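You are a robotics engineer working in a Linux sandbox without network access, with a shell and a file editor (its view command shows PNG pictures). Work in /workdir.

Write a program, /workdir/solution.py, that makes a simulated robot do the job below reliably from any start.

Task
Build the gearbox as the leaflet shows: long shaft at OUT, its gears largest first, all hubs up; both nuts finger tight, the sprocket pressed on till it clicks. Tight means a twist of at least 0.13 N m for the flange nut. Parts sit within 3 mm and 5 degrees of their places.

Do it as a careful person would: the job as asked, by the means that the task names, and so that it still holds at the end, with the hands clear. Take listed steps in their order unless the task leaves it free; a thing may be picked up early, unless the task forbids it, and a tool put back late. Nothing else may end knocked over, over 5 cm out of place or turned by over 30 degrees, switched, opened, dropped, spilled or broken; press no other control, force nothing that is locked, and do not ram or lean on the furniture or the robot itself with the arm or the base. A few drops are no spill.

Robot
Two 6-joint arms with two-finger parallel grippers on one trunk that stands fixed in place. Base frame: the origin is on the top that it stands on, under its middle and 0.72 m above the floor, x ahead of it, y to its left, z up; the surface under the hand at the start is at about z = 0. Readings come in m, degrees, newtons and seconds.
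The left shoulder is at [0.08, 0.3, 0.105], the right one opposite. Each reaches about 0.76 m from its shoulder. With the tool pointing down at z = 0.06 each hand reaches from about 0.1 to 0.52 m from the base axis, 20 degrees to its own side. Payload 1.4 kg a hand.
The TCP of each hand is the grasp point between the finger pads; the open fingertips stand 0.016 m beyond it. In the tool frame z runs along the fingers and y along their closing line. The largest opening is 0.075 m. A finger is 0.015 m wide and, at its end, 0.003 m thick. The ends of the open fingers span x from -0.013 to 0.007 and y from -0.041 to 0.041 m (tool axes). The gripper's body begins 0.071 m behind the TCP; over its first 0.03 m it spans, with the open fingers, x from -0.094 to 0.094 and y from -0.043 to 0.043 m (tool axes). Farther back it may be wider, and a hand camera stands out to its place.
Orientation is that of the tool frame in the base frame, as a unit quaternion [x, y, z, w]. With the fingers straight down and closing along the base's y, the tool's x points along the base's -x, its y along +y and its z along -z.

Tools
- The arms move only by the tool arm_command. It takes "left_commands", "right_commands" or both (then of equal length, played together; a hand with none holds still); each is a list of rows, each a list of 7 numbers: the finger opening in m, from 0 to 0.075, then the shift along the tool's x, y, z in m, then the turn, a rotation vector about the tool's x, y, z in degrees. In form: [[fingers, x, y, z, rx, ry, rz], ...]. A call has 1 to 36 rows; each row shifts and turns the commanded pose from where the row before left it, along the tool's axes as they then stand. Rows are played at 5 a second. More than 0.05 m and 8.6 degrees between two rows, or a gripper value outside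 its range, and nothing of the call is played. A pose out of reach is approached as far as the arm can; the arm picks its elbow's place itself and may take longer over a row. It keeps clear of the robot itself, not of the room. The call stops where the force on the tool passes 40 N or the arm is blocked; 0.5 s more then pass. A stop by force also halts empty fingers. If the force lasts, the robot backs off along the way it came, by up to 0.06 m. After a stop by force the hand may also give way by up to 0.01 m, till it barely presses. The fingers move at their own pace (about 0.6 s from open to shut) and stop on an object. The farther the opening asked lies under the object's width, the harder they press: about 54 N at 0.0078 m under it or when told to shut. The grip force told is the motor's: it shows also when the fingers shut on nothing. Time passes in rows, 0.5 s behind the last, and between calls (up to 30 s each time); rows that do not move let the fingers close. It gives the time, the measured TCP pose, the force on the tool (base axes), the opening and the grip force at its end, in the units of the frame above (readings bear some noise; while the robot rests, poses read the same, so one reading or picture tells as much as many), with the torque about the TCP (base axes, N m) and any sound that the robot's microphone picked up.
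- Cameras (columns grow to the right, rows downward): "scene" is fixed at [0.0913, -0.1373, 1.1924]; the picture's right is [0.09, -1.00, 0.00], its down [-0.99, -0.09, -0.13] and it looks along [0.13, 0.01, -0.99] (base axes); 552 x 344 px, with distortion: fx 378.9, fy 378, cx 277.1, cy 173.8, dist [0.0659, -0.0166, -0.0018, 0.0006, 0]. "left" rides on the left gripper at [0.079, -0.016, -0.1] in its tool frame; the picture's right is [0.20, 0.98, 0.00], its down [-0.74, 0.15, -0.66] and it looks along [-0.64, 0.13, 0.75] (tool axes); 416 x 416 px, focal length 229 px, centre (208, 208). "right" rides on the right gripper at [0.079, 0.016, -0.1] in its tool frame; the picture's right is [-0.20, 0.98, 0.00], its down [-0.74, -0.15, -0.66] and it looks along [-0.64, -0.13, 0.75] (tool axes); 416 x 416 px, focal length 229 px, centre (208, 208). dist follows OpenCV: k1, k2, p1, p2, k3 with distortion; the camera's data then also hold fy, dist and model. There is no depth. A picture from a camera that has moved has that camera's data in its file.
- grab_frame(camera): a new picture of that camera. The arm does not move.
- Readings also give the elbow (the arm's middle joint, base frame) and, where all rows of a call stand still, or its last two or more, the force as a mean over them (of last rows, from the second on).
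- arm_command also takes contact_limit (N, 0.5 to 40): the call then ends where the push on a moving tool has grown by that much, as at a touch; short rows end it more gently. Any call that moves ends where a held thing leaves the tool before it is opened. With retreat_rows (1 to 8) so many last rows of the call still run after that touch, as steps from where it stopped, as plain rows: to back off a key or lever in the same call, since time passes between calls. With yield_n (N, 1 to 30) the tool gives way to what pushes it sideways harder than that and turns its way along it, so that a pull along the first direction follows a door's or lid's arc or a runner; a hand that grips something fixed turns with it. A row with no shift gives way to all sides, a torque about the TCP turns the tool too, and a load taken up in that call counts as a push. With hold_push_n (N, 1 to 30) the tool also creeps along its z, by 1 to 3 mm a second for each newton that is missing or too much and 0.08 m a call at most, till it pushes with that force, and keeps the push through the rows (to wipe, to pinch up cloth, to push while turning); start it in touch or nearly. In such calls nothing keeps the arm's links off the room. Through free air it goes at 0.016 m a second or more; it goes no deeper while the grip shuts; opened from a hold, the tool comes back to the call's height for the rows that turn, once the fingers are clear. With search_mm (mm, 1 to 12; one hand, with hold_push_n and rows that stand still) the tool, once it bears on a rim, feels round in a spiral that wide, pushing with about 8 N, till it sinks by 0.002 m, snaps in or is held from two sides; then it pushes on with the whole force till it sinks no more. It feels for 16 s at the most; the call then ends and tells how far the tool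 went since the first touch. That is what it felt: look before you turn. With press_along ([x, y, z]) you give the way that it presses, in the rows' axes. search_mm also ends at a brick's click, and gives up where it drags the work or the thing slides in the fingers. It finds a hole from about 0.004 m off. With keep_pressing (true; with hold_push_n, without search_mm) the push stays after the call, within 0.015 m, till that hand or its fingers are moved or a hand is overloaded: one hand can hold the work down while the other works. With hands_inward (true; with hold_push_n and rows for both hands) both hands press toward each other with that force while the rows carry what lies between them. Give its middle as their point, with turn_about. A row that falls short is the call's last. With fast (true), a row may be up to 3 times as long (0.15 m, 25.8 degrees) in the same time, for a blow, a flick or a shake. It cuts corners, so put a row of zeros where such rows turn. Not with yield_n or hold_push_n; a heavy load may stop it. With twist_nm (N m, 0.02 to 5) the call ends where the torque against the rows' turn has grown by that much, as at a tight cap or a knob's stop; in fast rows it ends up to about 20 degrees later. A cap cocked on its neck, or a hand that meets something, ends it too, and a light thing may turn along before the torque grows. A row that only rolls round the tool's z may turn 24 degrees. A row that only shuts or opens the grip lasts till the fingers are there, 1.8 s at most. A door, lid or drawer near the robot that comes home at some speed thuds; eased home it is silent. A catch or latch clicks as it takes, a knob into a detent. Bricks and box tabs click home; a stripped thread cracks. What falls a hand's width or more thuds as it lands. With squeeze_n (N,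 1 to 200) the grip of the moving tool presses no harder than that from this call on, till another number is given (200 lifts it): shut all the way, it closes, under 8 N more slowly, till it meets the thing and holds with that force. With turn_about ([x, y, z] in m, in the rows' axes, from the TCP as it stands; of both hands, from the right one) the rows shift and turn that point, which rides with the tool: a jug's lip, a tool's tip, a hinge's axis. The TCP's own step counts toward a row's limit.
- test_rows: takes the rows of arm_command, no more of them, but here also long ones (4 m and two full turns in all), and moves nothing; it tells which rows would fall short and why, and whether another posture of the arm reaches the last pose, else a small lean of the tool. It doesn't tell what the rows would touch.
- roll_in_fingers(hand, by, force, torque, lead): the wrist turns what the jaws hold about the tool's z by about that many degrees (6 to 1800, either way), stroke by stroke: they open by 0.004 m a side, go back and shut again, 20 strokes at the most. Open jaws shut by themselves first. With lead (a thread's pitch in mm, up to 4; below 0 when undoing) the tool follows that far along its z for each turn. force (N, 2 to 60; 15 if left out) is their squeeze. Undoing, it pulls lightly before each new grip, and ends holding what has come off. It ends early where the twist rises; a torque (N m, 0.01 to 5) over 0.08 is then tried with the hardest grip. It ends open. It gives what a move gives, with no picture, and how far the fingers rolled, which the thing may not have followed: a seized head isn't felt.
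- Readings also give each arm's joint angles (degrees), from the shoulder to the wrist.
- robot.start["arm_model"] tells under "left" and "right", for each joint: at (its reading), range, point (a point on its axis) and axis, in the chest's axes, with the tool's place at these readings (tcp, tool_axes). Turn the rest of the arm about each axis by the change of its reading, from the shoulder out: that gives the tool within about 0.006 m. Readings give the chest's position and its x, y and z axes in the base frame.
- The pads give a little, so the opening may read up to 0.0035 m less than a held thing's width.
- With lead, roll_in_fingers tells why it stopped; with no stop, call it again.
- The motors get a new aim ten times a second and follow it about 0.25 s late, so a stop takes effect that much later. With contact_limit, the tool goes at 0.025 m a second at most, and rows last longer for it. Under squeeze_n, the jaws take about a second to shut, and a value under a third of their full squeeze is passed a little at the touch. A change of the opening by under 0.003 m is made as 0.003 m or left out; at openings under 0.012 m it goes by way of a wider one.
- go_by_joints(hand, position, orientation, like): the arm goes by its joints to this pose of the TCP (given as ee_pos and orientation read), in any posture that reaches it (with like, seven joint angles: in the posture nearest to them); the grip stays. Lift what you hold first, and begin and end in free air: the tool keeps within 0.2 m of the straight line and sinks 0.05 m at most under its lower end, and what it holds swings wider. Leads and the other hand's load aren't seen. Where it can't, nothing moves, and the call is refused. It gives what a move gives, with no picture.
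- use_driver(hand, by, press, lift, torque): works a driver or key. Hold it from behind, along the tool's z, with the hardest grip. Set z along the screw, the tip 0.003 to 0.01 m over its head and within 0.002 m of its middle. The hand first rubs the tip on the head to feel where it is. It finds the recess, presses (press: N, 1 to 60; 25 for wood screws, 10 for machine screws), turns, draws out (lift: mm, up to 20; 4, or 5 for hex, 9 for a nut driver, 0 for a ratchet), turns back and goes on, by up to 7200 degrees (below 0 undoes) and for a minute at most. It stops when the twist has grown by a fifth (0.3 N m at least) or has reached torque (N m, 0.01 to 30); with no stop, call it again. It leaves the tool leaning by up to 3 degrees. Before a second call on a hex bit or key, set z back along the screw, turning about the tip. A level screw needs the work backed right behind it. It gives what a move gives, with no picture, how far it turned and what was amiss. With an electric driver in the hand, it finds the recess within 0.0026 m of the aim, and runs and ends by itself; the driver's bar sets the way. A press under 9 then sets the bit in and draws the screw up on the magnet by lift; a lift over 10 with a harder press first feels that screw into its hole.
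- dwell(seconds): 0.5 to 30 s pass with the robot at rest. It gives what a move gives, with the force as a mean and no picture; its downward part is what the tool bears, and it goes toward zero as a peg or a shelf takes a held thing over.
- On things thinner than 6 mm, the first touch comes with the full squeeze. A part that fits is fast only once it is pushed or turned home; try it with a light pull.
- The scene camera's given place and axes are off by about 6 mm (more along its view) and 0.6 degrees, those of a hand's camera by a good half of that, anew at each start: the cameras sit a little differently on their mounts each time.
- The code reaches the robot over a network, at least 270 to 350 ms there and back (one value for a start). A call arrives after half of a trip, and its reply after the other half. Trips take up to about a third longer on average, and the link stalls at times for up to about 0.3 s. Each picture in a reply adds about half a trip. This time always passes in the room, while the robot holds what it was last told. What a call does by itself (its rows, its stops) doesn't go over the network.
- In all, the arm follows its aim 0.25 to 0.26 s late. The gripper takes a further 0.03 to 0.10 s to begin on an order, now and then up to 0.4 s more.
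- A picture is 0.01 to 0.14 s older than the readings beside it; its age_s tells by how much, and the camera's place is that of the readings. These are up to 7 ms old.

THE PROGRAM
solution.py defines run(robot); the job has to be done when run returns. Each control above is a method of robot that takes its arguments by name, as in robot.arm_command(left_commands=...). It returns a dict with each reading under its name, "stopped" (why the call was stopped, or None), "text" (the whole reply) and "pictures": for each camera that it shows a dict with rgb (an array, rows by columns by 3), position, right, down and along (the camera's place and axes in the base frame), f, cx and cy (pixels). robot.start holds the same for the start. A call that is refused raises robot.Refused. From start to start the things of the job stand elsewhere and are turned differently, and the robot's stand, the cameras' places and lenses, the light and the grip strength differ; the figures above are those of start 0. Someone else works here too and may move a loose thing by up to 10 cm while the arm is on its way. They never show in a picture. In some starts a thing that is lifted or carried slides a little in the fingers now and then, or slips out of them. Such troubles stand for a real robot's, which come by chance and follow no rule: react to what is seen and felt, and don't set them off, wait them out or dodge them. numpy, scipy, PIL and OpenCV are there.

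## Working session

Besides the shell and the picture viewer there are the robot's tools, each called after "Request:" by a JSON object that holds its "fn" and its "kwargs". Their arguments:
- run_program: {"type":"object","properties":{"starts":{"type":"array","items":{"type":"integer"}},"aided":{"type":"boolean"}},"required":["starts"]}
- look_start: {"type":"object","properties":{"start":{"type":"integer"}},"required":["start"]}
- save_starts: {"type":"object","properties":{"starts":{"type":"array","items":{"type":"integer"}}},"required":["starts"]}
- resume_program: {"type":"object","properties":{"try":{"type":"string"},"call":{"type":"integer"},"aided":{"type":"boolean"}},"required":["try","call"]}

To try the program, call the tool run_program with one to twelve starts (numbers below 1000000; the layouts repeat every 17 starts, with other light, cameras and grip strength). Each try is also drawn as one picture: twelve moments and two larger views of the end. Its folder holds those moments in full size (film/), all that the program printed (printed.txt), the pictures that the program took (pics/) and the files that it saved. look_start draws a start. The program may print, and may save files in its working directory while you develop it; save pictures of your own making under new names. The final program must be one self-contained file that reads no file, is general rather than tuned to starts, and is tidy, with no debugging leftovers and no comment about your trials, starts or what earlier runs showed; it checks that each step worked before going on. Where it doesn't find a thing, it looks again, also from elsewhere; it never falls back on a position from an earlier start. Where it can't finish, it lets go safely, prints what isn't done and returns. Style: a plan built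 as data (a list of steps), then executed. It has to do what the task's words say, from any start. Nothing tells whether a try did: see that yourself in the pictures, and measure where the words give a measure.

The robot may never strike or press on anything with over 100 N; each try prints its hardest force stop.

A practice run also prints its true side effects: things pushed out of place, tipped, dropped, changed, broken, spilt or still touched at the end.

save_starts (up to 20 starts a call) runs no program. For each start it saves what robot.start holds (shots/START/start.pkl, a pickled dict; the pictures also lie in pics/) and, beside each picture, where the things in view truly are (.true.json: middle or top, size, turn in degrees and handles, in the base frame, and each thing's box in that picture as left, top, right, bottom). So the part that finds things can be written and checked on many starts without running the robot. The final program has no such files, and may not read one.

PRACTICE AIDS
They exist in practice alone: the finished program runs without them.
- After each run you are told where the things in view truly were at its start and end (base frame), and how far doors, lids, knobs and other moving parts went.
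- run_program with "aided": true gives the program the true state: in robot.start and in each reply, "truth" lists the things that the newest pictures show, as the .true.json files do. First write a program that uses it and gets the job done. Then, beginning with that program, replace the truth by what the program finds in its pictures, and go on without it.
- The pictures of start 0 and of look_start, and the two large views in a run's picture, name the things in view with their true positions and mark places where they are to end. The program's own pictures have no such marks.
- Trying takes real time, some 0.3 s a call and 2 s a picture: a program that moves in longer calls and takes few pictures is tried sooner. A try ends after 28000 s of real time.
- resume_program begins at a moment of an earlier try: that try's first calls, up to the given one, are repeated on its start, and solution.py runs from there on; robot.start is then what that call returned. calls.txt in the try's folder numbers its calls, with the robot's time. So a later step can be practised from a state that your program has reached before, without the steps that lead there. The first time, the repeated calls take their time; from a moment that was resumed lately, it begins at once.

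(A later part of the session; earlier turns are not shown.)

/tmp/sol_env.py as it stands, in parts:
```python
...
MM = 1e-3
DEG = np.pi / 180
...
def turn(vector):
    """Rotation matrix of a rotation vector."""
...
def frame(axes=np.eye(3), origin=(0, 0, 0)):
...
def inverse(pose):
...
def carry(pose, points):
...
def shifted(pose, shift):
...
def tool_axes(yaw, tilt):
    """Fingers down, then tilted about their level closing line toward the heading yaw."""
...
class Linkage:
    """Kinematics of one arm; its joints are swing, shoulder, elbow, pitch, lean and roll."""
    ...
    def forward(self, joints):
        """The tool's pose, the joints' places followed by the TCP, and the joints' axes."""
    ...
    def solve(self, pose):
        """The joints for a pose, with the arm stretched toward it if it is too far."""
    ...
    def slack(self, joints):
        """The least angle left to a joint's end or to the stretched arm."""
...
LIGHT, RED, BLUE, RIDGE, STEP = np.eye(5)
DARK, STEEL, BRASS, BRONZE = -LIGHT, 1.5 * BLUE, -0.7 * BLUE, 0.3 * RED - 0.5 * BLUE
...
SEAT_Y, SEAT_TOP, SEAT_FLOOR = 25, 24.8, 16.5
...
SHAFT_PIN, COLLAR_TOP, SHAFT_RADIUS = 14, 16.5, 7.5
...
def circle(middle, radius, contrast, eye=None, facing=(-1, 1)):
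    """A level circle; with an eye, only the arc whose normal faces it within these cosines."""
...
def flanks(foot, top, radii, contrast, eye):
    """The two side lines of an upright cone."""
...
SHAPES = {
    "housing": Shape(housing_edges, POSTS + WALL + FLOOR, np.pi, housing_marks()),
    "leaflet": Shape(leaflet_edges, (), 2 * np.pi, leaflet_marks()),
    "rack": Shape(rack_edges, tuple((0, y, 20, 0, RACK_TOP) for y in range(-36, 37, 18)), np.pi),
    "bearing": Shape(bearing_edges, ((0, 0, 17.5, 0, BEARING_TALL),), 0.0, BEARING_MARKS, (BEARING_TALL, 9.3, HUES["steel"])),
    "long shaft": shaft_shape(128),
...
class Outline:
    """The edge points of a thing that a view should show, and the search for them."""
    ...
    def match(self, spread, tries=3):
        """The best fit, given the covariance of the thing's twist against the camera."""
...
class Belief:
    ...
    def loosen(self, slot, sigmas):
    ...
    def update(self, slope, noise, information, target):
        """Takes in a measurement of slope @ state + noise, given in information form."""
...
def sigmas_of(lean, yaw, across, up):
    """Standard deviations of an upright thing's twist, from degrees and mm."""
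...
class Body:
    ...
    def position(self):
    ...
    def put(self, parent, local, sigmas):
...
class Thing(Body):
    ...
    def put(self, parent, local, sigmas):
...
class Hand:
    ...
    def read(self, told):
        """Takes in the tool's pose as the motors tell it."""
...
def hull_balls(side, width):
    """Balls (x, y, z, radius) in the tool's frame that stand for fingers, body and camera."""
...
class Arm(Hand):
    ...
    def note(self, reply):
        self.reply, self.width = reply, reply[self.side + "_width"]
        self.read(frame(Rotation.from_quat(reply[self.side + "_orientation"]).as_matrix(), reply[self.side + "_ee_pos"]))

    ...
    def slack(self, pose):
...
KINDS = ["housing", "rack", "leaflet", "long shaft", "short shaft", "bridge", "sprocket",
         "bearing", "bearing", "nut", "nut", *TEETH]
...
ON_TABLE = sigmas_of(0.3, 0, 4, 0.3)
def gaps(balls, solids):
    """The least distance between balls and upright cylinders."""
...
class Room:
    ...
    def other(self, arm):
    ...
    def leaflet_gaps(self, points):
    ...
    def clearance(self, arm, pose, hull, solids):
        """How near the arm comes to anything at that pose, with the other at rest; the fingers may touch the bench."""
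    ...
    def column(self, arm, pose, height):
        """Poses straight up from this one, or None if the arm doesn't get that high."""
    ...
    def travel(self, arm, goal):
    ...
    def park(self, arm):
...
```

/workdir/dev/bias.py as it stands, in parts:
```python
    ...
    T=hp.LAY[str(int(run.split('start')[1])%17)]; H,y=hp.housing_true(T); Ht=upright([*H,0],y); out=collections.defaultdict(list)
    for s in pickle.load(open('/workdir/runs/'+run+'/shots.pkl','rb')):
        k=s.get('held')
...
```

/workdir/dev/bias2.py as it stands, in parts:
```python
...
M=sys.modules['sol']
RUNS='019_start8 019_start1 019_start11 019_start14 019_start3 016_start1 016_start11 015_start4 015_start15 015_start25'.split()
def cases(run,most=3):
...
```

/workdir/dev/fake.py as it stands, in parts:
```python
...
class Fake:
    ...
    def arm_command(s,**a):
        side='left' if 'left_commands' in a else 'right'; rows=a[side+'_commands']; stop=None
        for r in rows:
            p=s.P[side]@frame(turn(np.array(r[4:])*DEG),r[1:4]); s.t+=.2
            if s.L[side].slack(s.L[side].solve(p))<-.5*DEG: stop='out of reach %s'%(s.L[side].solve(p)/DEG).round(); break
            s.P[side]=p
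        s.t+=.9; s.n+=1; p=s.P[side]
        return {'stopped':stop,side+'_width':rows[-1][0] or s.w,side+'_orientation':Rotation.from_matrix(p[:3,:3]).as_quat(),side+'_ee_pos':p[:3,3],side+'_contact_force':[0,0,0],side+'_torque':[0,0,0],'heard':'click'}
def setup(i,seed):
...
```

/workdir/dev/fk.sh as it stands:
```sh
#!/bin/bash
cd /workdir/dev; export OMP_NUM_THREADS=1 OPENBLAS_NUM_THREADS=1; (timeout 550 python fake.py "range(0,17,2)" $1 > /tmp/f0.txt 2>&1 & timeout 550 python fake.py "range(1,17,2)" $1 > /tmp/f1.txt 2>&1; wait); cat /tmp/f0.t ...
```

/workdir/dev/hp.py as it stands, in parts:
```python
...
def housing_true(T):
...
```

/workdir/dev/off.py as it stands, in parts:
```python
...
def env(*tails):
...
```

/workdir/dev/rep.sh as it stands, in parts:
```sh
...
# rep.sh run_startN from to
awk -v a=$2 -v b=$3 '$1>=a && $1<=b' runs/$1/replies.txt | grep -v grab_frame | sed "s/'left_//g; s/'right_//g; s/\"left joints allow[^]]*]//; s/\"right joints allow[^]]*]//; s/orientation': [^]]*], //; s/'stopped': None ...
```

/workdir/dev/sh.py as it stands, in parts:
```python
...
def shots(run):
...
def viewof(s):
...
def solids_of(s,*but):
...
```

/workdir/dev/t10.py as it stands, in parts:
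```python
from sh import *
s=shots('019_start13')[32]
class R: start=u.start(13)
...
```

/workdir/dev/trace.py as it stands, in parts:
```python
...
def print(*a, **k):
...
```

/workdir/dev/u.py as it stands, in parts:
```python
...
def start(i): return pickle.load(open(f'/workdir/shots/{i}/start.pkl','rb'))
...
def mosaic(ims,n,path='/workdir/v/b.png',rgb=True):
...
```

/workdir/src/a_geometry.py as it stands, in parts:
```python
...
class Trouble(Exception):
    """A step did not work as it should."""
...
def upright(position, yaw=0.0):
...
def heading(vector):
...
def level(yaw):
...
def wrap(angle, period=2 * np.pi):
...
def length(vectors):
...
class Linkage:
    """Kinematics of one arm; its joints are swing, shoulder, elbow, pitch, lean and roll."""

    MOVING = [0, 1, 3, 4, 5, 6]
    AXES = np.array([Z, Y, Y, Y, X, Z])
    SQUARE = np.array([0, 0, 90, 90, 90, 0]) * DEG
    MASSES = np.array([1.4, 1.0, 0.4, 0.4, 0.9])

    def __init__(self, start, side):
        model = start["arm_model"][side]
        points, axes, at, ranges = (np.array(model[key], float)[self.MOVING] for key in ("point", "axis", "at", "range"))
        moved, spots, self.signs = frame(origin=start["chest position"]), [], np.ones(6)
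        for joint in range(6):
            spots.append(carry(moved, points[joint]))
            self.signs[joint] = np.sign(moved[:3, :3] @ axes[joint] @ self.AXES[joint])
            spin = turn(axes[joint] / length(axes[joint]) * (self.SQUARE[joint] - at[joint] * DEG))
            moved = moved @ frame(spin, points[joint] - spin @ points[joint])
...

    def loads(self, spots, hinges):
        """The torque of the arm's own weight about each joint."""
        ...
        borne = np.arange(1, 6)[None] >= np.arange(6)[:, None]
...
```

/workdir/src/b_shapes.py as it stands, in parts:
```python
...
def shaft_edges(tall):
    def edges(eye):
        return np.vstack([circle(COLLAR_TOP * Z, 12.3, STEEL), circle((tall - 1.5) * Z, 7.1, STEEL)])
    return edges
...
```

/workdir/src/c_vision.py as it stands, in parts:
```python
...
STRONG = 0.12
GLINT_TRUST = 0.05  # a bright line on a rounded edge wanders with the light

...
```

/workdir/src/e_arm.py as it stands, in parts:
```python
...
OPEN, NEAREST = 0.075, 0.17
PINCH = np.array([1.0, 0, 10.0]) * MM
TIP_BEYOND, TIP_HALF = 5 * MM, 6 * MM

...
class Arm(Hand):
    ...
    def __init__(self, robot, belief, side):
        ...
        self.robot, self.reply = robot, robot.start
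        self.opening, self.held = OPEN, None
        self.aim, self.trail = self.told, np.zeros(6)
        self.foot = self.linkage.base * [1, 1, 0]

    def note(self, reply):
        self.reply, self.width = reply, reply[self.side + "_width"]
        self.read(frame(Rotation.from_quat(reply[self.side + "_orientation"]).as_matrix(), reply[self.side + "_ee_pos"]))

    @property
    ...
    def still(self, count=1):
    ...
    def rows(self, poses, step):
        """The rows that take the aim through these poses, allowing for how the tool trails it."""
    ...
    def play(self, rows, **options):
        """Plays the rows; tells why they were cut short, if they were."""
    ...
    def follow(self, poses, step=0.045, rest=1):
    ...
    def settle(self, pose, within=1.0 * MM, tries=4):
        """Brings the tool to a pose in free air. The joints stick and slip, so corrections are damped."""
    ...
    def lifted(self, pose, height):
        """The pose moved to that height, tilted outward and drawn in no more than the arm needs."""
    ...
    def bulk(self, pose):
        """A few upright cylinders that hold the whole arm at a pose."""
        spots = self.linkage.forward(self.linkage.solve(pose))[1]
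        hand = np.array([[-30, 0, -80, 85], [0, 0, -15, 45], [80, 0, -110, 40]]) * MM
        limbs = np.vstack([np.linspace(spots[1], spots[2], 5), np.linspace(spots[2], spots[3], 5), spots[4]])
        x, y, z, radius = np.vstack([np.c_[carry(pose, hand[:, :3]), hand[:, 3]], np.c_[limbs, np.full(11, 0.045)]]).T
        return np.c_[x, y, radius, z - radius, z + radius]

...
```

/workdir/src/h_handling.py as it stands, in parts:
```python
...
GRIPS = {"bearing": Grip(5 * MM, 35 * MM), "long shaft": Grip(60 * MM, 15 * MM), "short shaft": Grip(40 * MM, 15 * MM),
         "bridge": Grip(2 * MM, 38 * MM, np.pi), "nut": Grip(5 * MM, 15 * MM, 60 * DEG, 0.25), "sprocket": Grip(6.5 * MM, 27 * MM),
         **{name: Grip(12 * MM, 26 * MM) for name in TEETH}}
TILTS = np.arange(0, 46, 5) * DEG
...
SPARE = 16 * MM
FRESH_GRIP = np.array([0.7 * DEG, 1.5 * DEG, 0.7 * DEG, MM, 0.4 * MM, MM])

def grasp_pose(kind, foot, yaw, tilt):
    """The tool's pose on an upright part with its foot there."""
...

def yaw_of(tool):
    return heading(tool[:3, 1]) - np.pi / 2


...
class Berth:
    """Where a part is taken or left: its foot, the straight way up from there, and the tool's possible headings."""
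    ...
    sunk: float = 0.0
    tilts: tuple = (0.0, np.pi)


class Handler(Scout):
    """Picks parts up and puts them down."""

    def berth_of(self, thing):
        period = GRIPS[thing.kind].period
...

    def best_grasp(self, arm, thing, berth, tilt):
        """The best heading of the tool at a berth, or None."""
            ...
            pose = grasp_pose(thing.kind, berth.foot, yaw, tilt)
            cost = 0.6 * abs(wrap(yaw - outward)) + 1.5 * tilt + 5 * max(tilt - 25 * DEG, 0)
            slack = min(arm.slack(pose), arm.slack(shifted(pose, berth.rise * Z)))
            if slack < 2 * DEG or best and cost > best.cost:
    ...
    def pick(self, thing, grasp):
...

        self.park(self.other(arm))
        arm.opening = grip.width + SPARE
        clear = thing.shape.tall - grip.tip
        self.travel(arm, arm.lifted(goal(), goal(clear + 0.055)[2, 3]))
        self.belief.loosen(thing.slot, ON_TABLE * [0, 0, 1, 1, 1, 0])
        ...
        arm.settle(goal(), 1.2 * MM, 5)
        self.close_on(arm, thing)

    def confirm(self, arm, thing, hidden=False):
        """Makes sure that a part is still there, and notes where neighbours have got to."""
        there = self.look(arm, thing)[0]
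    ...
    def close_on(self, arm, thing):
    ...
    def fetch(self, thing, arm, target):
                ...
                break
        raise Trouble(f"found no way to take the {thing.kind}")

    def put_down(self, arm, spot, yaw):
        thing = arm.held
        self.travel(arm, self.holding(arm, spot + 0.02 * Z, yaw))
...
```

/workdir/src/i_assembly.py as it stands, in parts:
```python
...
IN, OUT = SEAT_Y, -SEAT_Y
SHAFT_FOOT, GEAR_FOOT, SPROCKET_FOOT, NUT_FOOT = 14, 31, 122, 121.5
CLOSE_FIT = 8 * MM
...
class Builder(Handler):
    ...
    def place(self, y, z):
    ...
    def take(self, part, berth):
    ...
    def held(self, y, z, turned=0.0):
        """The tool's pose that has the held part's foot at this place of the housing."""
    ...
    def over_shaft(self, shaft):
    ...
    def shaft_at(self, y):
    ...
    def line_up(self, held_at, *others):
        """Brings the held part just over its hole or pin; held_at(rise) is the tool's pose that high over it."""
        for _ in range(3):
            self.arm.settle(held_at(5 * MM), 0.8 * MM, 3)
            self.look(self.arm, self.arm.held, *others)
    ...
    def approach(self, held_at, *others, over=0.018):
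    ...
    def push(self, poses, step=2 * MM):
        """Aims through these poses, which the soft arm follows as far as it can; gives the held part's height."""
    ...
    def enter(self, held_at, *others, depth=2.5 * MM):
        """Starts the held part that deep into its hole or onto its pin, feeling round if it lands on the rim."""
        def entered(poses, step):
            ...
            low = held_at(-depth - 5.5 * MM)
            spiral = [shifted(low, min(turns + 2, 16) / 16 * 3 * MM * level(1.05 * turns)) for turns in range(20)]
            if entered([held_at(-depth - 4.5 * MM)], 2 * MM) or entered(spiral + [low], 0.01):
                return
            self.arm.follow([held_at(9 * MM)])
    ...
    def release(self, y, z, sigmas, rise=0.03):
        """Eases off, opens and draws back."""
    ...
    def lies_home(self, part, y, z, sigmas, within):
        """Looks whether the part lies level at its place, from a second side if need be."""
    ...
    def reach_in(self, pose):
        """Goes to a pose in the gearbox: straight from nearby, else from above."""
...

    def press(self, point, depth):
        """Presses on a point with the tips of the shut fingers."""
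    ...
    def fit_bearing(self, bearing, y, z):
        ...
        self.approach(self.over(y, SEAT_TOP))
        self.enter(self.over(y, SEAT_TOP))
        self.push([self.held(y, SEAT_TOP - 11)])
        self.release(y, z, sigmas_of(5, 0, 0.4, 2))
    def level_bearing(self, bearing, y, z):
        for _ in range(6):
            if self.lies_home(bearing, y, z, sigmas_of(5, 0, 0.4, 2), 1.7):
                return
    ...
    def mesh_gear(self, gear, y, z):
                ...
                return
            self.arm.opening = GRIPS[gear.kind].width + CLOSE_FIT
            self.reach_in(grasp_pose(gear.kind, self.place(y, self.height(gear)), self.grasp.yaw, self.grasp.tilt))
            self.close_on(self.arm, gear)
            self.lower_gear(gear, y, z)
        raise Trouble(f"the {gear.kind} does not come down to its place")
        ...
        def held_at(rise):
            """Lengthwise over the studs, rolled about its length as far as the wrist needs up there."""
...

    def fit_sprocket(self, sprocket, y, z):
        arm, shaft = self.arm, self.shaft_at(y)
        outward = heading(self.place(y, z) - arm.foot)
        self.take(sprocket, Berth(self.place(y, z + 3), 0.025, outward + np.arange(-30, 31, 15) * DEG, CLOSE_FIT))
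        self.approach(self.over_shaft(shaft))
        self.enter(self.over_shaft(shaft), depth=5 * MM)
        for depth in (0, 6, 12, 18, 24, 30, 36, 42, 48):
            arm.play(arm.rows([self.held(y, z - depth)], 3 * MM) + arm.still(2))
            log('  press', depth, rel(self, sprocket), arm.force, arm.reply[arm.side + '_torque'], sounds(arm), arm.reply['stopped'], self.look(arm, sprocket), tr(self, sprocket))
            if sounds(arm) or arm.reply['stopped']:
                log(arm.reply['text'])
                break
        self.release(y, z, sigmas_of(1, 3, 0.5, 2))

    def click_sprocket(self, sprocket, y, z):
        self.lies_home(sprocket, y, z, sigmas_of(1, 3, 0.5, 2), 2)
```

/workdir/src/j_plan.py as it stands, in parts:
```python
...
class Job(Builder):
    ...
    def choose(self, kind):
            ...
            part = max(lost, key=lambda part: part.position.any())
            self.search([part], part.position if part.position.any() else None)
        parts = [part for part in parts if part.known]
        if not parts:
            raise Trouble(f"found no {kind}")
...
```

```bash
cd /workdir/dev && cat off.py && cat > t15.py <<'E'
from off import *
import u,ast
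os.chdir('/tmp'); globals().update({k:v for k,v in vars(env()).items() if not k.startswith('__')})
for run,st,side,calls in (('019_start1',1,'right',range(621,636,2)),('019_start8',8,'left',range(630,647,2))):
    L=Linkage(u.start(st),side); R={}
    for l in open('/workdir/runs/'+run+'/replies.txt'):
        n=int(l.split()[0])
        if n in calls: R[n]=ast.literal_eval(l[l.index("{'stopped"):])
    P=lambda r: frame(Rotation.from_quat(r[side+'_orientation']).as_matrix(),r[side+'_ee_pos'])
    r0=R[calls[0]]; p0=P(r0); F0=np.array(r0[side+'_mean force'])
    for k,n in enumerate(calls):
        r=R[n]; p=P(r); q=L.solve(p); qa=L.solve(shifted(p0,-6*k*MM*Z)); _,spots,h=L.forward(q)
        J=np.hstack([h,np.cross(h,spots[6]-spots[:6])]).T
        tau=J.T@np.r_[np.array(r[side+'_torque'])-r0[side+'_torque'],np.array(r[side+'_mean force'])-F0]
        print(k*6,((q-qa)/DEG).round(1),tau.round(2),(tau/(q-qa+1e-9)).round(0))
E
python t15.py
```

```text
import sys,os;sys.path.insert(0,'/workdir/dev')
import numpy as np
def env(*tails):
    import glob
    src=''.join(open(f).read() for f in sorted(glob.glob('/workdir/src/*.py')))
    src+=''.join('\n\n'+open('/workdir/dev/'+t).read() for t in tails)
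    import types
    m=types.ModuleType('sol'); sys.modules['sol']=m
    open('/tmp/sol_env.py','w').write(src)
    exec(compile(src,'/tmp/sol_env.py','exec'),m.__dict__); return m
class Null:
    start={}; Refused=Exception
0 [0. 0. 0. 0. 0. 0.] [0. 0. 0. 0. 0. 0.] [0. 0. 0. 0. 0. 0.]
6 [-0.1 -0.7 -0.4  0.3  0.1  0.1] [ 0.09 -0.57 -0.37  0.12  0.06 -0.03] [-74.  46.  57.  24.  33. -29.]
12 [-0.2 -1.6 -0.5  0.3  0.2  0.1] [ 0.21 -1.45 -0.83  0.33  0.16 -0.03] [-68.  51. 102.  74.  48. -24.]
18 [-0.  -1.8 -1.6  1.3  0.   0.1] [-0.13 -2.65 -1.73  0.38  0.01 -0.04] [169.  85.  63.  17.  11. -36.]
24 [-0.1 -2.9 -1.4  1.   0.1  0. ] [-0.08 -2.96 -1.54  0.77  0.05 -0.04] [ 45.  59.  63.  43.  25. -68.]
30 [-0.1 -3.3 -2.1  1.6  0.1 -0. ] [ 0.05 -4.44 -3.    0.52  0.01 -0.05] [-25.  77.  80.  18.  10.  58.]
36 [-0.1 -4.1 -2.4  1.9  0.1 -0. ] [-0.05 -4.8  -2.88  0.91 -0.02 -0.04] [ 19.  67.  69.  27. -21. 209.]
42 [-0.2 -4.6 -3.   2.6  0.2 -0. ] [ 0.   -5.96 -3.89  0.8  -0.01 -0.07] [ -1.  75.  76.  18.  -2. 121.]
0 [0. 0. 0. 0. 0. 0.] [0. 0. 0. 0. 0. 0.] [0. 0. 0. 0. 0. 0.]
6 [-0.  -0.4 -0.6  0.5 -0.1 -0.1] [ 0.09 -0.66 -0.38  0.14  0.13 -0.03] [-122.   84.   34.   17.  -71.   20.]
12 [-0.  -1.1 -0.9  0.6 -0.2 -0.2] [-0.05 -1.63 -1.01  0.24  0.04 -0.  ] [104.  81.  64.  23. -15.   0.]
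18 [-0.1 -1.6 -1.5  1.1 -0.1 -0.2] [-0.02 -2.42 -1.37  0.43  0.03 -0.02] [ 14.  85.  52.  23. -14.   5.]
24 [-0.1 -2.3 -1.8  1.4 -0.2 -0.2] [ 0.19 -3.19 -1.83  0.52  0.09 -0.03] [-95.  79.  57.  22. -24.   8.]
30 [ 0.  -2.7 -2.5  2.  -0.2 -0.2] [ 0.06 -4.27 -2.59  0.51  0.05 -0.03] [418.  91.  58.  15. -12.   8.]
36 [-0.1 -3.4 -2.9  2.3 -0.2 -0.2] [ 0.03 -4.97 -3.    0.6   0.08 -0.01] [-27.  84.  60.  15. -27.   3.]
42 [-0.2 -4.2 -3.   2.4 -0.1 -0. ] [ 0.16 -5.87 -3.52  0.77  0.13 -0.09] [ -51.   79.   68.   18. -122.  233.]
48 [-0.3 -4.8 -3.4  2.9 -0.2 -0. ] [ 0.27 -6.73 -4.09  0.83  0.13 -0.04] [-54.  81.  69.  16. -43.  50.]
```

```bash
cd /workdir/dev && cat u.py | head -30 && python - <<'E'
import u,cv2,numpy as np,hp
ims=[]
for i in (2,6,9):
    rgb=u.start(i)['pictures']['scene']['rgb']; ims.append(cv2.resize(rgb[:260,60:400],None,fx=1.5,fy=1.5,interpolation=cv2.INTER_CUBIC))
    T=hp.LAY[str(i)]; print(i,hp.housing_true(T),[(t['name'][:9],np.round(t['centre'][:2],3).tolist()) for t in T if np.hypot(t['centre'][0]-.06,t['centre'][1]-.3)>.42 and t['centre'][1]>0 or 'ball' in t['name']])
u.mosaic(ims,3)
E
```

```text
import numpy as np,cv2,pickle,json,glob
np.set_printoptions(precision=4,suppress=True,linewidth=170)
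def start(i): return pickle.load(open(f'/workdir/shots/{i}/start.pkl','rb'))
def truth(i): return json.load(open(f'/workdir/shots/{i}/pics/000_scene.true.json'))['things']
def loadpic(path):
    d=json.load(open(path.replace('.png','.json')))
    for k in ('position','right','down','along','dist'):
        if k in d: d[k]=np.array(d[k])
    d['rgb']=cv2.imread(path)[:,:,::-1].copy()
    return d
def proj(c,P):
    R=np.array([c['right'],c['down'],c['along']]);X=(P-c['position'])@R.T
    x=X[...,0]/X[...,2];y=X[...,1]/X[...,2]
    if 'dist' in c:
        k1,k2,p1,p2,k3=c['dist'];r=x*x+y*y;g=1+k1*r+k2*r*r+k3*r**3
        x,y=x*g+2*p1*x*y+p2*(r+2*x*x),y*g+p1*(r+2*y*y)+2*p2*x*y
    return np.stack([c['f']*x+c['cx'],c.get('fy',c['f'])*y+c['cy']],-1)
def mosaic(ims,n,path='/workdir/v/b.png',rgb=True):
    ims=list(ims)
    H=max(i.shape[0] for i in ims);W=max(i.shape[1] for i in ims)
    ims=[np.pad(i if i.ndim==3 else np.dstack([i]*3),((0,H-i.shape[0]),(0,W-i.shape[1]),(0,0))) for i in ims]
    while len(ims)%n: ims.append(ims[0]*0)
    m=np.vstack([np.hstack(ims[r:r+n]) for r in range(0,len(ims),n)])
    cv2.imwrite(path,m[:,:,::-1] if rgb else m)
2 (array([0.395, 0.16 ]), np.float64(0.0)) [('ball bear', [0.653, 0.41]), ('short inp', [0.51, 0.388]), ('ball bear', [0.393, 0.5]), ('long outp', [0.51, 0.332]), ('small gre', [0.481, 0.002]), ('flange nu', [0.536, 0.272])]
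6 (array([0.395, 0.16 ]), np.float64(0.0)) [('ball bear', [0.676, 0.404]), ('short inp', [0.51, 0.388]), ('ball bear', [0.599, 0.61]), ('long outp', [0.51, 0.332]), ('small yel', [0.457, 0.438]), ('flange nu', [0.505, 0.175]), ('drive spr', [0.493, 0.065])]
9 (array([0.3923, 0.1169]), np.float64(-0.7853981633974483)) [('ball bear', [0.823, 0.235]), ('short inp', [0.635, 0.197]), ('ball bear', [0.69, 0.345]), ('long outp', [0.595, 0.157]), ('large blu', [0.467, 0.485]), ('large gre', [0.517, 0.248])]
```

View /workdir/v/b.png

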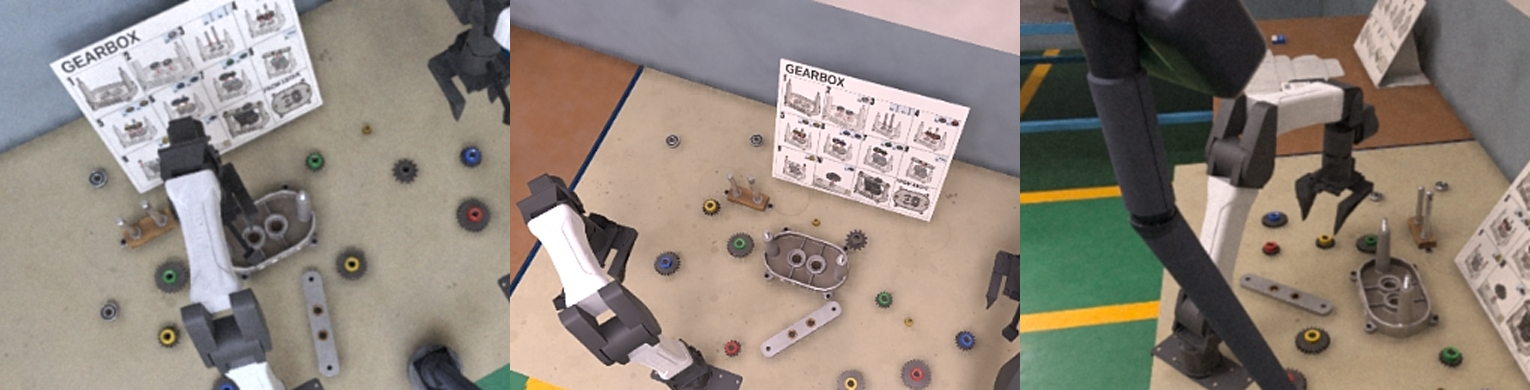

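```bash
cd /workdir/dev && cat > t16.py <<'E'
from off import *
import u
os.chdir('/tmp'); globals().update({k:v for k,v in vars(env()).items() if not k.startswith('__')})
L=Linkage(u.start(9),'left'); print(L.base,L.links.round(4).tolist(),(L.limits/DEG).round(0).tolist(),L.straight/DEG)
hull=hull_balls('left',0)
for roll in (0,45,90,105,118):
  row=[]
  for tilt in range(30,80,5):
    axes=tool_axes(0,tilt*DEG)@turn(roll*DEG*Z); best=0
    for r in np.arange(.5,.85,.002):
        pose=frame(axes,np.array([L.base[0]+r,L.base[1],.008])-axes@[.002,0,.015])
        if L.slack(L.solve(pose))>1*DEG: best=r; low=(carry(pose,hull[:,:3])[:,2]-hull[:,3])[hull[:,2]<-.02].min()
    row.append('%d:%.3f/%d'%(tilt,best,low*1e3))
  print(roll,' '.join(row))
E
python t16.py; grep -h -i "meet the other" -r /workdir/runs/019_start13/log.txt | head -3 | cut -c1-400
```

```text
[0.0599 0.2999 0.1051] [[0.02, -0.0, 0.0], [-0.0001, 0.0, 0.2641], [0.245, -0.0, 0.06], [0.0, 0.0, -0.074], [0.0, 0.0, 0.0], [-0.044, -0.0, -0.1663]] [[-173.0, 148.0], [-88.0, 118.0], [-88.0, 85.0], [-178.0, -2.0], [-88.0, 88.0], [-118.0, 118.0]] -76.24951128595782
0 30:0.600/40 35:0.622/35 40:0.646/23 45:0.668/10 50:0.688/-1 55:0.708/-14 60:0.726/-27 65:0.742/-40 70:0.756/-52 75:0.768/-64
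45 30:0.612/36 35:0.634/33 40:0.658/30 45:0.678/19 50:0.698/7 55:0.716/-4 60:0.734/-16 65:0.748/-28 70:0.760/-41 75:0.770/-52
90 30:0.644/36 35:0.664/33 40:0.686/30 45:0.704/27 50:0.722/24 55:0.738/20 60:0.752/17 65:0.762/9 70:0.770/0 75:0.776/-8
105 30:0.656/31 35:0.676/27 40:0.696/24 45:0.714/20 50:0.732/16 55:0.746/9 60:0.758/0 65:0.768/-9 70:0.774/-19 75:0.780/-28
118 30:0.666/27 35:0.686/23 40:0.706/19 45:0.722/15 50:0.738/7 55:0.752/-2 60:0.764/-12 65:0.772/-23 70:0.778/-33 75:0.782/-43
   ~~ 81 {'right hand out of reach, approached as f': 'row 5 (row 5: the arm would meet the other arm; short by 0.009 m and 1.0 degrees)'} right hand out of reach, approached as far as the arm can [102.  147.2  89. ]
   ~~ 89 {'right hand out of reach, approached as f': 'row 1 (row 1: the arm would meet the other arm; short by 0.013 m and 1.0 degrees)'} right hand out of reach, approached as far as the arm can [102.6 141.2  78.3]
   ~~ 94 {'right hand out of reach, approached as f': 'row 1 (row 1: the arm would meet the other arm; short by 0.01 m and 0.0 degrees)'} right hand out of reach, approached as far as the arm can [102.7 141.6  75.4]
```

```bash
cd /workdir && python - <<'E'
import re
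def sub(f,a,b,n=1):
    s=open('src/'+f).read(); assert s.count(a)>=1,(f,a); assert n==0 or s.count(a)==n,(f,a,s.count(a)); open('src/'+f,'w').write(s.replace(a,b))
sub('c_vision.py','GLINT_TRUST = 0.05','GLINT_TRUST = 0.03')
sub('a_geometry.py','''    MASSES = np.array([1.4, 1.0, 0.4, 0.4, 0.9])
''','''    MASSES = np.array([1.4, 1.0, 0.4, 0.4, 0.9])
    STIFFNESS = np.array([80, 80, 68, 17, 17, 17])
''')
sub('a_geometry.py','''    def loads(self, spots, hinges):''','''    def pushing(self, pose, force):
        """Where to aim the soft joints so that the tool stays at a pose and pushes with that force."""
        joints = self.solve(pose)
        _, spots, hinges = self.forward(joints)
        return self.forward(joints + np.cross(hinges, spots[6] - spots[:6]) @ force / self.STIFFNESS)[0]

    def loads(self, spots, hinges):''')
sub('e_arm.py','''        self.opening, self.held = OPEN, None
''','''        self.opening, self.held, self.heard = OPEN, None, set()
''')
sub('e_arm.py','''        self.reply, self.width = reply, reply[self.side + "_width"]
''','''        self.reply, self.width = reply, reply[self.side + "_width"]
        self.heard.update(sound for sound in ("snap", "click") if sound in str(reply.get("heard")))
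''')
sub('e_arm.py','''        """A few upright cylinders that hold the whole arm at a pose."""''','''        """A few upright cylinders that hold the whole arm at a pose, with the room that the robot keeps round it."""''')
sub('e_arm.py','''        hand = np.array([[-30, 0, -80, 85], [0, 0, -15, 45], [80, 0, -110, 40]]) * MM
        limbs = np.vstack([np.linspace(spots[1], spots[2], 5), np.linspace(spots[2], spots[3], 5), spots[4]])
        x, y, z, radius = np.vstack([np.c_[carry(pose, hand[:, :3]), hand[:, 3]], np.c_[limbs, np.full(11, 0.045)]]).T''',
'''        hand = np.array([[-30, 0, -80, 100], [0, 0, -15, 60], [80, 0, -110, 55]]) * MM
        limbs = np.vstack([self.foot, spots[0], np.linspace(spots[1], spots[2], 5), np.linspace(spots[2], spots[3], 5), spots[4]])
        x, y, z, radius = np.vstack([np.c_[carry(pose, hand[:, :3]), hand[:, 3]], np.c_[limbs, np.full(len(limbs), 0.072)]]).T''')
sub('h_handling.py','tilts: tuple = (0.0, np.pi)','tilts: tuple = (-np.pi, np.pi)')
sub('h_handling.py','''    """Picks parts up and puts them down."""

''','''    """Picks parts up, puts them down, and slides them within reach."""

    def __init__(self, robot):
        super().__init__(robot)
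        self.failures = []

    def misgiving(self, arm, point, yaw):
        """A cost for coming at a point the way that has failed there."""
        return sum(3 * np.exp(-(wrap(yaw - way) / (30 * DEG)) ** 2) for who, where, way in self.failures
                   if who is arm and length(where - point) < 0.02)

''')
sub('h_handling.py','''5 * max(tilt - 25 * DEG, 0)
''','''5 * max(tilt - 25 * DEG, 0) + self.misgiving(arm, berth.foot, yaw)
''')
sub('h_handling.py','''        self.park(self.other(arm))
        arm.opening = grip.width + SPARE
''','''        self.park(self.other(arm))
        self.failures.append((arm, thing.position, grasp.yaw))
        arm.opening = grip.width + SPARE
''')
sub('h_handling.py','''        self.close_on(arm, thing)

    def confirm''','''        self.close_on(arm, thing)
        self.failures.pop()

    def confirm''')
sub('h_handling.py','''        for _ in range(3):
            source = self.berth_of(thing)''','''        for _ in range(6):
            source = self.berth_of(thing)''')
sub('h_handling.py','''            else:
                break
        raise Trouble(f"found no way to take the {thing.kind}")
''','''            elif "shaft" in thing.kind or not self.slide(thing):
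                break
        raise Trouble(f"found no way to take the {thing.kind}")

    def slide_ends(self, arm, thing):
        """Where straight and free slides toward the arm could end, the best place to take the thing from first."""
        own, solids, yaws, ends = thing.solids(), self.solids(thing), self.berth_of(thing).yaws, []
        for angle in heading(arm.foot - thing.position) + np.arange(-75, 76, 15) * DEG:
            for count in range(1, 11):
                shift = 0.02 * count * level(angle)
                balls, end = np.c_[own[:, :2] + shift[:2], np.full(len(own), 0.005), own[:, 2]], thing.position + shift
                if gaps(balls, solids) < 0.008 or (self.leaflet_gaps(balls[:, :3]) - balls[:, 3]).min() < 0.01:
                    break
                if count % 2 == 0:
                    grasps = (self.best_grasp(arm, thing, Berth(end, 0.025, yaws), tilt) for tilt in TILTS[2::2])
                    cost = min((grasp.cost for grasp in grasps if grasp), default=10 + 40 * length(end - arm.foot))
                    ends.append((cost + 10 * length(shift), end))
        return [end for _, end in sorted(ends, key=lambda entry: entry[0])]

    def slide_attitude(self, arm, thing, end):
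        """The most upright attitude of the shut fingers that leaves room all the way, or None."""
        hull, solids = hull_balls(arm.side, 0), self.solids(thing)
        points = np.linspace(thing.position, end, 2 + int(length(end - thing.position) / 0.02)) + (thing.shape.tall - DIP) * Z
        for attitude in sorted(ATTITUDES, key=lambda way: way[1] + abs(way[0]) + way[3] / MM * 5 * DEG + self.misgiving(arm, thing.position, way[2])):
            poses = [poke_pose(arm, point, attitude) for point in points]
            if all(arm.slack(pose) > 0.5 * DEG and self.clearance(arm, pose, hull, solids) > 0.005 for pose in poses):
                columns = [self.column(arm, pose, 0.16) for pose in (poses[0], poses[-1])]
                if all(columns) and all(self.clearance(arm, pose, hull, solids) > 0.005 for column in columns for pose in column):
                    return attitude
        return None

    def slide(self, thing):
        """Draws a part that can't be gripped nearer, with the fingertips in its bore; tells whether there was a way."""
        arm = min(self.arms, key=lambda arm: length(arm.foot - thing.position))
        ways = ((end, self.slide_attitude(arm, thing, end)) for end in self.slide_ends(arm, thing)[:25])
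        end, attitude = next((way for way in ways if way[1]), (None, None))
        if not attitude:
            return False

        def over(foot, height):
            pose = poke_pose(arm, foot + (thing.shape.tall - DIP) * Z, attitude)
            return arm.lifted(pose, pose[2, 3] + height) if height else pose

        self.park(self.other(arm))
        self.failures.append((arm, thing.position, attitude[2]))
        arm.opening = 0.0
        self.travel(arm, over(thing.position, 0.06))
        self.belief.loosen(thing.slot, ON_TABLE * [0, 0, 1, 1, 1, 0])
        for height in (0.025, 0.012):
            self.confirm(arm, thing, hidden=height < 0.02)
            arm.settle(over(thing.position, height), 2 * MM, 3)
        self.confirm(arm, thing, hidden=True)
        track = np.linspace(thing.position, end, 2 + int(length(end - thing.position) / 0.006))
        poses = [arm.linkage.pushing(over(foot, 0), -SLIDE_FORCE * Z) for foot in track]
        arm.follow([over(track[0], 0), poses[0]], 4 * MM, 2)
        arm.follow(poses + [over(end, 0), over(end, 0.015), over(end, 0.06)], 0.01)
        thing.put(None, upright(end, heading(thing.pose[:3, 0])), sigmas_of(0.3, 5, 8, 0.3))
        self.confirm(arm, thing)
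        return True
''')
sub('h_handling.py','''def yaw_of(tool):''','''def poke_pose(arm, point, attitude):
    """The tool's pose with the shut fingertips at a point; an attitude is a turn, tilt and roll, and how far they stop short."""
    yaw, tilt, roll, short = attitude
    outward = heading(point - arm.foot)
    axes = tool_axes(outward + yaw, tilt) @ turn(roll * Z)
    return frame(axes, point - short * level(outward) - axes @ FINGERTIP)


def yaw_of(tool):''')
sub('h_handling.py','''FRESH_GRIP =''','''ATTITUDES = list(itertools.product(np.arange(-24, 25, 12) * DEG, np.arange(20, 69, 4) * DEG, np.array([0, 90, -90]) * DEG, (0, 3 * MM, 6 * MM)))
DIP, SLIDE_FORCE = 3 * MM, 2.0
FRESH_GRIP =''')
sub('e_arm.py','''PINCH = np.array([1.0, 0, 10.0]) * MM
''','''PINCH, FINGERTIP = np.array([[1, 0, 10], [2, 0, 15]]) * MM
''')
# assembly
sub('i_assembly.py','''            spiral = [shifted(low, min(turns + 2, 16) / 16 * 3 * MM * level(1.05 * turns)) for turns in range(20)]
            if entered([held_at(-depth - 4.5 * MM)], 2 * MM) or entered(spiral + [low], 0.01):
                return''','''            spirals = ([shifted(low, radius * MM * level(1.05 * turns)) for turns, radius in enumerate(np.linspace(*radii, 19))]
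                       for radii in ((1, 4.5), (4.5, 7.5)))
            if entered([held_at(-depth - 4.5 * MM)], 2 * MM) or any(entered(spiral + [low], 0.01) for spiral in spirals):
                return''')
sub('i_assembly.py','''        self.enter(self.over(y, SEAT_TOP))
''','''        self.enter(self.over(y, SEAT_TOP), depth=1.5 * MM)
''')
s=open('src/i_assembly.py').read(); k=s.index('    def fit_sprocket')
s=s[:k]+'''    def fit_sprocket(self, sprocket, y, z):
        shaft, outward = self.shaft_at(y), heading(self.place(y, z) - self.arm.foot)
        self.take(sprocket, Berth(self.place(y, z), 0.03, outward + np.arange(-30, 31, 15) * DEG, CLOSE_FIT))
        self.approach(self.over_shaft(shaft))
        self.arm.heard.clear()
        self.enter(self.over_shaft(shaft), depth=5 * MM)
        self.press_sprocket(y, z)

    def press_sprocket(self, y, z):
        """Presses the held sprocket straight down, ever harder, until it clicks; then lets go."""
        arm = self.arm
        self.push([self.held(y, z - 4)], 3 * MM)
        seated = self.held(y, self.height(arm.held))
        for force in range(8, 46, 4):
            if arm.heard or arm.force[2] > 36 or arm.play(arm.rows([arm.linkage.pushing(seated, -force * Z)], 3 * MM) + arm.still(2)):
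                break
        arm.follow([seated], 6 * MM)
        self.release(y, z, sigmas_of(1, 3, 0.5, 2))

    def click_sprocket(self, sprocket, y, z):
        for _ in range(3):
            if self.lies_home(sprocket, y, z, sigmas_of(1, 3, 0.5, 2), 4) and self.arm.heard:
                return
            self.grip_again(sprocket, y)
            self.press_sprocket(y, z)
        raise Trouble("the sprocket does not click")
'''
open('src/i_assembly.py','w').write(s)
sub('i_assembly.py','''            self.arm.opening = GRIPS[gear.kind].width + CLOSE_FIT
            self.reach_in(grasp_pose(gear.kind, self.place(y, self.height(gear)), self.grasp.yaw, self.grasp.tilt))
            self.close_on(self.arm, gear)
''','''            self.grip_again(gear, y)
''')
sub('i_assembly.py','''    def press(self, point, depth):''','''    def grip_again(self, part, y):
        self.arm.opening = GRIPS[part.kind].width + CLOSE_FIT
        self.reach_in(grasp_pose(part.kind, self.place(y, self.height(part)), self.grasp.yaw, self.grasp.tilt))
        self.close_on(self.arm, part)

    def press(self, point, depth):''')
sub('i_assembly.py','SPROCKET_FOOT, NUT_FOOT = 14, 31, 122, 121.5','SPROCKET_FOOT, NUT_FOOT = 14, 31, 123.5, 121.5')
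sub('j_plan.py','''if part.position.any() else None)
''','''if part.position.any() else None)
            part.known = part.known or part.parent is self.housing
''')
E
cat dev/evs.py dev/bias2.py | head -50
```

```text
import pickle,glob,numpy as np
np.set_printoptions(precision=2,suppress=True,linewidth=190)
R=[r for f in glob.glob('/tmp/R017*.pkl')+glob.glob('/tmp/R019*.pkl') for r in pickle.load(open(f,'rb')) if not r['off']]
for r in R: r['s']=r['sc']*r['pm']
for k in sorted({r['k'] for r in R}):
    q=[r for r in R if r['k']==k and r['dist']<.45 and r['elev']>35]
    t=np.array([[r['s'],r['share']] for r in q if r['near']==k]); f=sorted([r for r in q if r['near']!=k and r['share']>.5],key=lambda r:-r['s'])
    print(k,len(t),'s',np.percentile(t[:,0],[15,50,90]),'share',np.percentile(t[:,1],[15,50,90]),'F',[(round(r['s'],2),round(float(r['share']),2),r['near'] and r['near'][:9],r['run'][9:]+':%d'%r['i']) for r in f[:3]])
"""single-picture error of held part against housing, for model variants"""
from sh import *
import hp,collections
from evd import kind_of
M=sys.modules['sol']
RUNS='019_start8 019_start1 019_start11 019_start14 019_start3 016_start1 016_start11 015_start4 015_start15 015_start25'.split()
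def cases(run,most=3):
    T=hp.LAY[str(int(run.split('start')[1])%17)]; H,y=hp.housing_true(T); Ht=upright([*H,0],y); n=collections.Counter()
    for i,s in enumerate(shots(run)):
        k=s.get('held')
        if not k or not dict(s['seen']).get(k): continue
        b=inverse(s['poses'][0])@s['poses'][k]
        if abs(b[0,3])>.004 or abs(b[1,3])>.1 or n[k]>=most: continue
        c=[carry(inverse(Ht),t['centre']) for t in s['truth'] or [] if kind_of(t['name'])==KINDS[k]]
        h={'long shaft':.064,'short shaft':.053,'sprocket':.0075}.get(KINDS[k],SHAPES[KINDS[k]].tall/2)
        if c: n[k]+=1; yield i,s,k,h,min(c,key=lambda x:length(x-carry(b,h*Z)))
def group(k): return 'shaft' if 'shaft' in k else k.split()[1] if 'gear' in k else k
def evaluate(runs=RUNS,show=False,only=None):
    out=collections.defaultdict(list)
    for run in runs:
        E=collections.defaultdict(list)
        for i,s,k,h,x in cases(run):
            if only and group(KINDS[k]) not in only: continue
            v=viewof(s); m=Outline(v,M.SHAPES['housing'],s['poses'][0],solids_of(s,0)).match(np.diag(sigmas_of(.4,.4,2,2)**2))
            p=Outline(v,M.SHAPES[KINDS[k]],s['poses'][k],solids_of(s,k)).match(np.diag(sigmas_of(.5,1,3,3)**2))
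            if not m or not p: continue
            Hp=twisted(s['poses'][0],m.twist); d=carry(Hp,x)-v.eye; d/=length(d)
            e=carry(twisted(s['poses'][k],p.twist),h*Z)-carry(Hp,x); E[group(KINDS[k])].append([e@d*1e3,length(e-d*(e@d))*1e3,m.share,p.share])
        for g,v in E.items(): out[g].append(np.mean(v,0))
    for g,v in out.items():
        v=np.array(v); print('  %-8s depth %s rms %.1f across %.1f hshare %.2f pshare %.2f'%(g,' '.join('%4.1f'%x for x in v[:,0]),np.sqrt((v[:,0]**2).mean()),v[:,1].mean(),v[:,2].min(),v[:,3].mean()))
if __name__=='__main__':
    for t in sys.argv[1:]: M.GLINT_TRUST=float(t); print(t); evaluate()
```

```bash
cd /workdir/dev && cat > t17.py <<'E'
from sh import *
import collections,dataclasses
M=sys.modules['sol']
RUNS='019_start8 019_start1 019_start11 019_start14 019_start3 016_start1 016_start11 015_start4 015_start15 015_start25'.split()
def variant(name,tall):
    def edges(eye):
        if name=='old': return np.vstack([circle(COLLAR_TOP*Z,12.3,STEEL),circle((tall-1.5)*Z,7.1,STEEL)])
        if name=='step': return np.vstack([circle(COLLAR_TOP*Z,12.3,STEEL+STEP/2),circle((tall-1.5)*Z,7.1,STEEL+STEP/2)])
        if name=='light': return np.vstack([circle(COLLAR_TOP*Z,12.2,STEEL+LIGHT/2),circle((tall-1.5)*Z,7.1,STEEL+STEP/2)])
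        if name=='flank': return np.vstack([circle(COLLAR_TOP*Z,12.2,STEEL+STEP/2),circle((tall-1.5)*Z,7.1,STEEL+STEP/2),flanks(20*Z,tall-24,(7.5,7.5),STEEL+STEP/2,eye)[::2]])
    return edges
C=[]
for run in RUNS:
    n=collections.Counter()
    for i,s in enumerate(shots(run)):
        if 'poses' not in s: continue
        for k,y in ((3,-25),(4,25)):
            p=s['poses'][k]
            if p is None: continue
            b=inverse(s['poses'][0])@p
            st='hand' if s['held']==k else 'home' if abs(b[0,3])<.01 else 'rack'
            geared=any(q is not None and length((q-p)[:2,3])<.01 for q in s['poses'][11:])
            if st=='home' and geared: st='geared'
            if length(p[:3,3]-s['cam'][:3,3])<.33 and n[k,st]<4: n[k,st]+=1; C.append((run,i,s,k,st,p))
            if st=='rack' and sum(q is not None and length((q-s['poses'][0])[:2,3])<.03 for q in s['poses'][7:9]) and n[k,'no']<3 and length((s['poses'][0]-s['cam'])[:3,3])<.25:
                n[k,'no']+=1; C.append((run,i,s,k,'absent',s['poses'][0]@upright([0,y*MM,.014])))
V={id(c[2]):viewof(c[2]) for c in C}
for name in ('old','step','light','flank'):
    R=collections.defaultdict(list)
    for run,i,s,k,st,p in C:
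        sh=dataclasses.replace(SHAPES[KINDS[k]],edges=variant(name,128 if k==3 else 106))
        m=Outline(V[id(s)],sh,p,solids_of(s,k)).match(np.diag(sigmas_of(1,0,1,2)**2))
        if m and m.count>=14: R[st].append(m.share)
    print(name,' '.join('%s %d %s'%(k,len(v),np.percentile(v,[0,10,50,90,100]).round(2)) for k,v in sorted(R.items())))
E
python t17.py
```

```text
old absent 7 [0.02 0.05 0.12 0.26 0.29] geared 29 [0.1  0.14 0.39 0.59 0.71] hand 55 [0.26 0.39 0.49 0.65 0.72] home 34 [0.07 0.19 0.39 0.55 0.67] rack 27 [0.55 0.71 0.91 0.96 0.99]
step absent 14 [0.22 0.31 0.39 0.67 0.72] geared 24 [0.69 0.84 0.9  0.95 0.96] hand 55 [0.59 0.65 0.78 0.87 0.91] home 34 [0.69 0.75 0.82 0.87 0.91] rack 27 [0.67 0.77 0.9  0.97 0.99]
light absent 7 [0.17 0.19 0.27 0.32 0.34] geared 30 [0.69 0.84 0.93 0.98 0.98] hand 55 [0.49 0.62 0.75 0.88 0.91] home 34 [0.72 0.76 0.83 0.89 0.93] rack 27 [0.7  0.8  0.91 0.97 0.99]
flank absent 35 [0.18 0.23 0.29 0.4  0.54] geared 31 [0.62 0.66 0.75 0.81 0.86] hand 55 [0.47 0.61 0.74 0.85 0.89] home 34 [0.67 0.7  0.75 0.81 0.85] rack 30 [0.47 0.65 0.76 0.86 0.91]
```

```bash
cd /workdir && python - <<'E'
s=open('src/b_shapes.py').read()
s=s.replace("circle(COLLAR_TOP * Z, 12.3, STEEL), circle((tall - 1.5) * Z, 7.1, STEEL)","circle(COLLAR_TOP * Z, 12.2, STEEL + LIGHT / 2), circle((tall - 1.5) * Z, 7.1, STEEL + STEP / 2)")
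open('src/b_shapes.py','w').write(s)
E
cd dev && cat > t18.py <<'E'
"""share of each kind: held / at home / absent from home"""
from sh import *
import collections
RUNS=sys.argv[1:]
R=collections.defaultdict(list)
for run in RUNS:
    S=[s for s in shots(run) if 'poses' in s]; last=S[-1]['poses']; n=collections.Counter()
    home={k:inverse(last[0])@p for k,p in enumerate(last) if k>2 and p is not None and abs((inverse(last[0])@p)[0,3])<.004 and abs((inverse(last[0])@p)[1,3])<.1}
    for i,s in enumerate(S):
        v=None
        for k,h in home.items():
            p=s['poses'][k]; H=s['poses'][0]@h; g=KINDS[k].split()[-1]
            if length((H-s['cam'])[:3,3])>.22: continue
            there=p is not None and length((p-H)[:3,3])<.004 and s['held']!=k
            above=any(q is not None and j!=k and j>2 and length((q-H)[:2,3])<.03 and q[2,3]>H[2,3]+.001 for j,q in enumerate(s['poses']))
            below=all(s['poses'][j] is not None and length((s['poses'][j]-s['poses'][0]@home[j])[:3,3])<.004 for j in home if home[j][2,3]<h[2,3]-.003 and abs(home[j][1,3]-h[1,3])<.1 and (g=='nut' or abs(home[j][1,3]-h[1,3])<.03))
            st='held' if s['held']==k else 'home' if there and not above else 'absent' if not there and below and (p is None or length((p-H)[:2,3])>.05) else None
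            if not st or n[k,st]>=3: continue
            n[k,st]+=1; v=v or viewof(s)
            m=Outline(v,SHAPES[KINDS[k]],H if st!='held' else p,solids_of(s,k)).match(np.diag(sigmas_of(2,3,.6,3)**2))
            if m and m.count>=14: R[g,st].append(m.share)
for k,v in sorted(R.items()): print(k,len(v),np.percentile(v,[0,10,50,90,100]).round(2))
E
python t18.py 019_start8 019_start1 019_start11 019_start14 016_start1 016_start11 015_start4 015_start15 015_start25; ./fk.sh 0
```

```text
('bearing', 'absent') 18 [0.24 0.3  0.38 0.43 0.46]
('bearing', 'held') 47 [0.78 0.81 0.89 0.94 0.96]
('bearing', 'home') 45 [0.62 0.63 0.71 0.77 0.8 ]
('bridge', 'absent') 6 [0.09 0.11 0.14 0.19 0.19]
('bridge', 'held') 19 [0.67 0.68 0.78 0.84 0.86]
('bridge', 'home') 10 [0.63 0.64 0.76 0.9  0.92]
('gear', 'absent') 81 [0.   0.   0.17 0.68 0.8 ]
('gear', 'held') 48 [0.7  0.72 0.77 0.85 0.91]
('gear', 'home') 66 [0.7  0.78 0.88 0.94 0.97]
('nut', 'absent') 7 [0.07 0.13 0.2  0.28 0.31]
('nut', 'held') 23 [0.57 0.68 0.76 0.83 0.89]
('nut', 'home') 24 [0.21 0.27 0.65 0.8  0.88]
('shaft', 'absent') 6 [0.15 0.18 0.25 0.29 0.31]
('shaft', 'held') 42 [0.52 0.64 0.77 0.88 0.96]
('sprocket', 'absent') 4 [0.13 0.13 0.15 0.16 0.16]
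('sprocket', 'held') 12 [0.56 0.76 0.8  0.81 0.81]
('sprocket', 'home') 4 [0.58 0.59 0.7  0.84 0.86]
0 0 t=503 cpu=17 r0 l25+r0 r30 r25 r5 r25 r20 r10 r5 r10 r5 r10 r0 r15 r15 r20
2 0 t=594 cpu=27 l0 l25+l0 l0 l10 l10 l30 l10 l15 l0+l10 r0+l15 l10 l20 l5 l15 r5+l15 l25
4 0 t=514 cpu=19 l0 l0 l0 l10 l10 l35 l10 l15 l10 l20 l10 l10 l5 l15 l25 r0+l15
6 0 t=499 cpu=47 l40 l30 l0 l10 [small red gear [145. 248.]: found no way to take the small red gear] l25 l10 l15 l10 r0+l15 l10 l15 l5 l15 l15 l15
8 0 t=506 cpu=23 l5 l5 l0 l10 l10 l25 l10 l15 l10 l15 l10 l10 l5 l15 l25 r15+l15
10 0 t=600 cpu=20 l5 l35+l0 l0 l10 l10 l25 l10 l15 l10 r5+l15 l10 l25 l5 l15 r30+l15 r0+l15
12 0 t=571 cpu=27 l0 l5 l0 l5 l5 l25 r0+l5 l25 l5 r0+l10 l5 l20 l0 l25 l15 r0+l10
14 0 t=470 cpu=22 l5 l35 l25 l20 l5 l35 l10 l10 l5 l10 l5 l10 l0 l25 l15 l10
16 0 t=533 cpu=15 l35+r0 l0+r0 r30 r25 r15 r25 r10 r10 r5 r20 r5 r10 r0 r15 r15 r10
1 0 t=540 cpu=24 r5 l5+r0 r30 r25 r5 r25 r10 r10 r10 r10 r5 r10 r0 r0+r15 r20+r15 r10
3 0 t=512 cpu=11 l0 l0 l0 l5 l5 l35 l5 l15 l5 l20 l5 l10 l0 l25 l20 r0+l10
5 0 t=568 cpu=29 l35+l5 l30+l0 l0 l10 l10 l25 l10 l15 l10 l30 l10 l30 l35+l5 l15 l20 r0+l15
7 0 t=504 cpu=47 l20+r0 l0+r0 r30 r25 r5 r25 r10 r10 r5 r10 r5 r25 r0 [nut [ 156. -280.]: found no way to take the nut] r20 r20
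9 0 t=591 cpu=25 l40+l0 l45+l0 l40 l30 l10 l25 l10 l15 l10 r0+l15 l10 l15 l10 l15 l15 r0+l15
11 0 t=562 cpu=16 l0 l0 l0 l5 l5 l25 l5 l15 l5 r0+l10 l5 l10 l20 l15 r0+l15 r35+l10
13 0 t=520 cpu=22 r0 l30+r0 r5 r10 r5 r25 r5 r10 r5 r35 r5 r15 r0 r15 r30+r15 r10
15 0 t=567 cpu=25 l0 l0 l0 l5 l5 r0+l25 l5 l15 l5 l10 l5 l20 l0 l15 r0+l15 r0+l10
```

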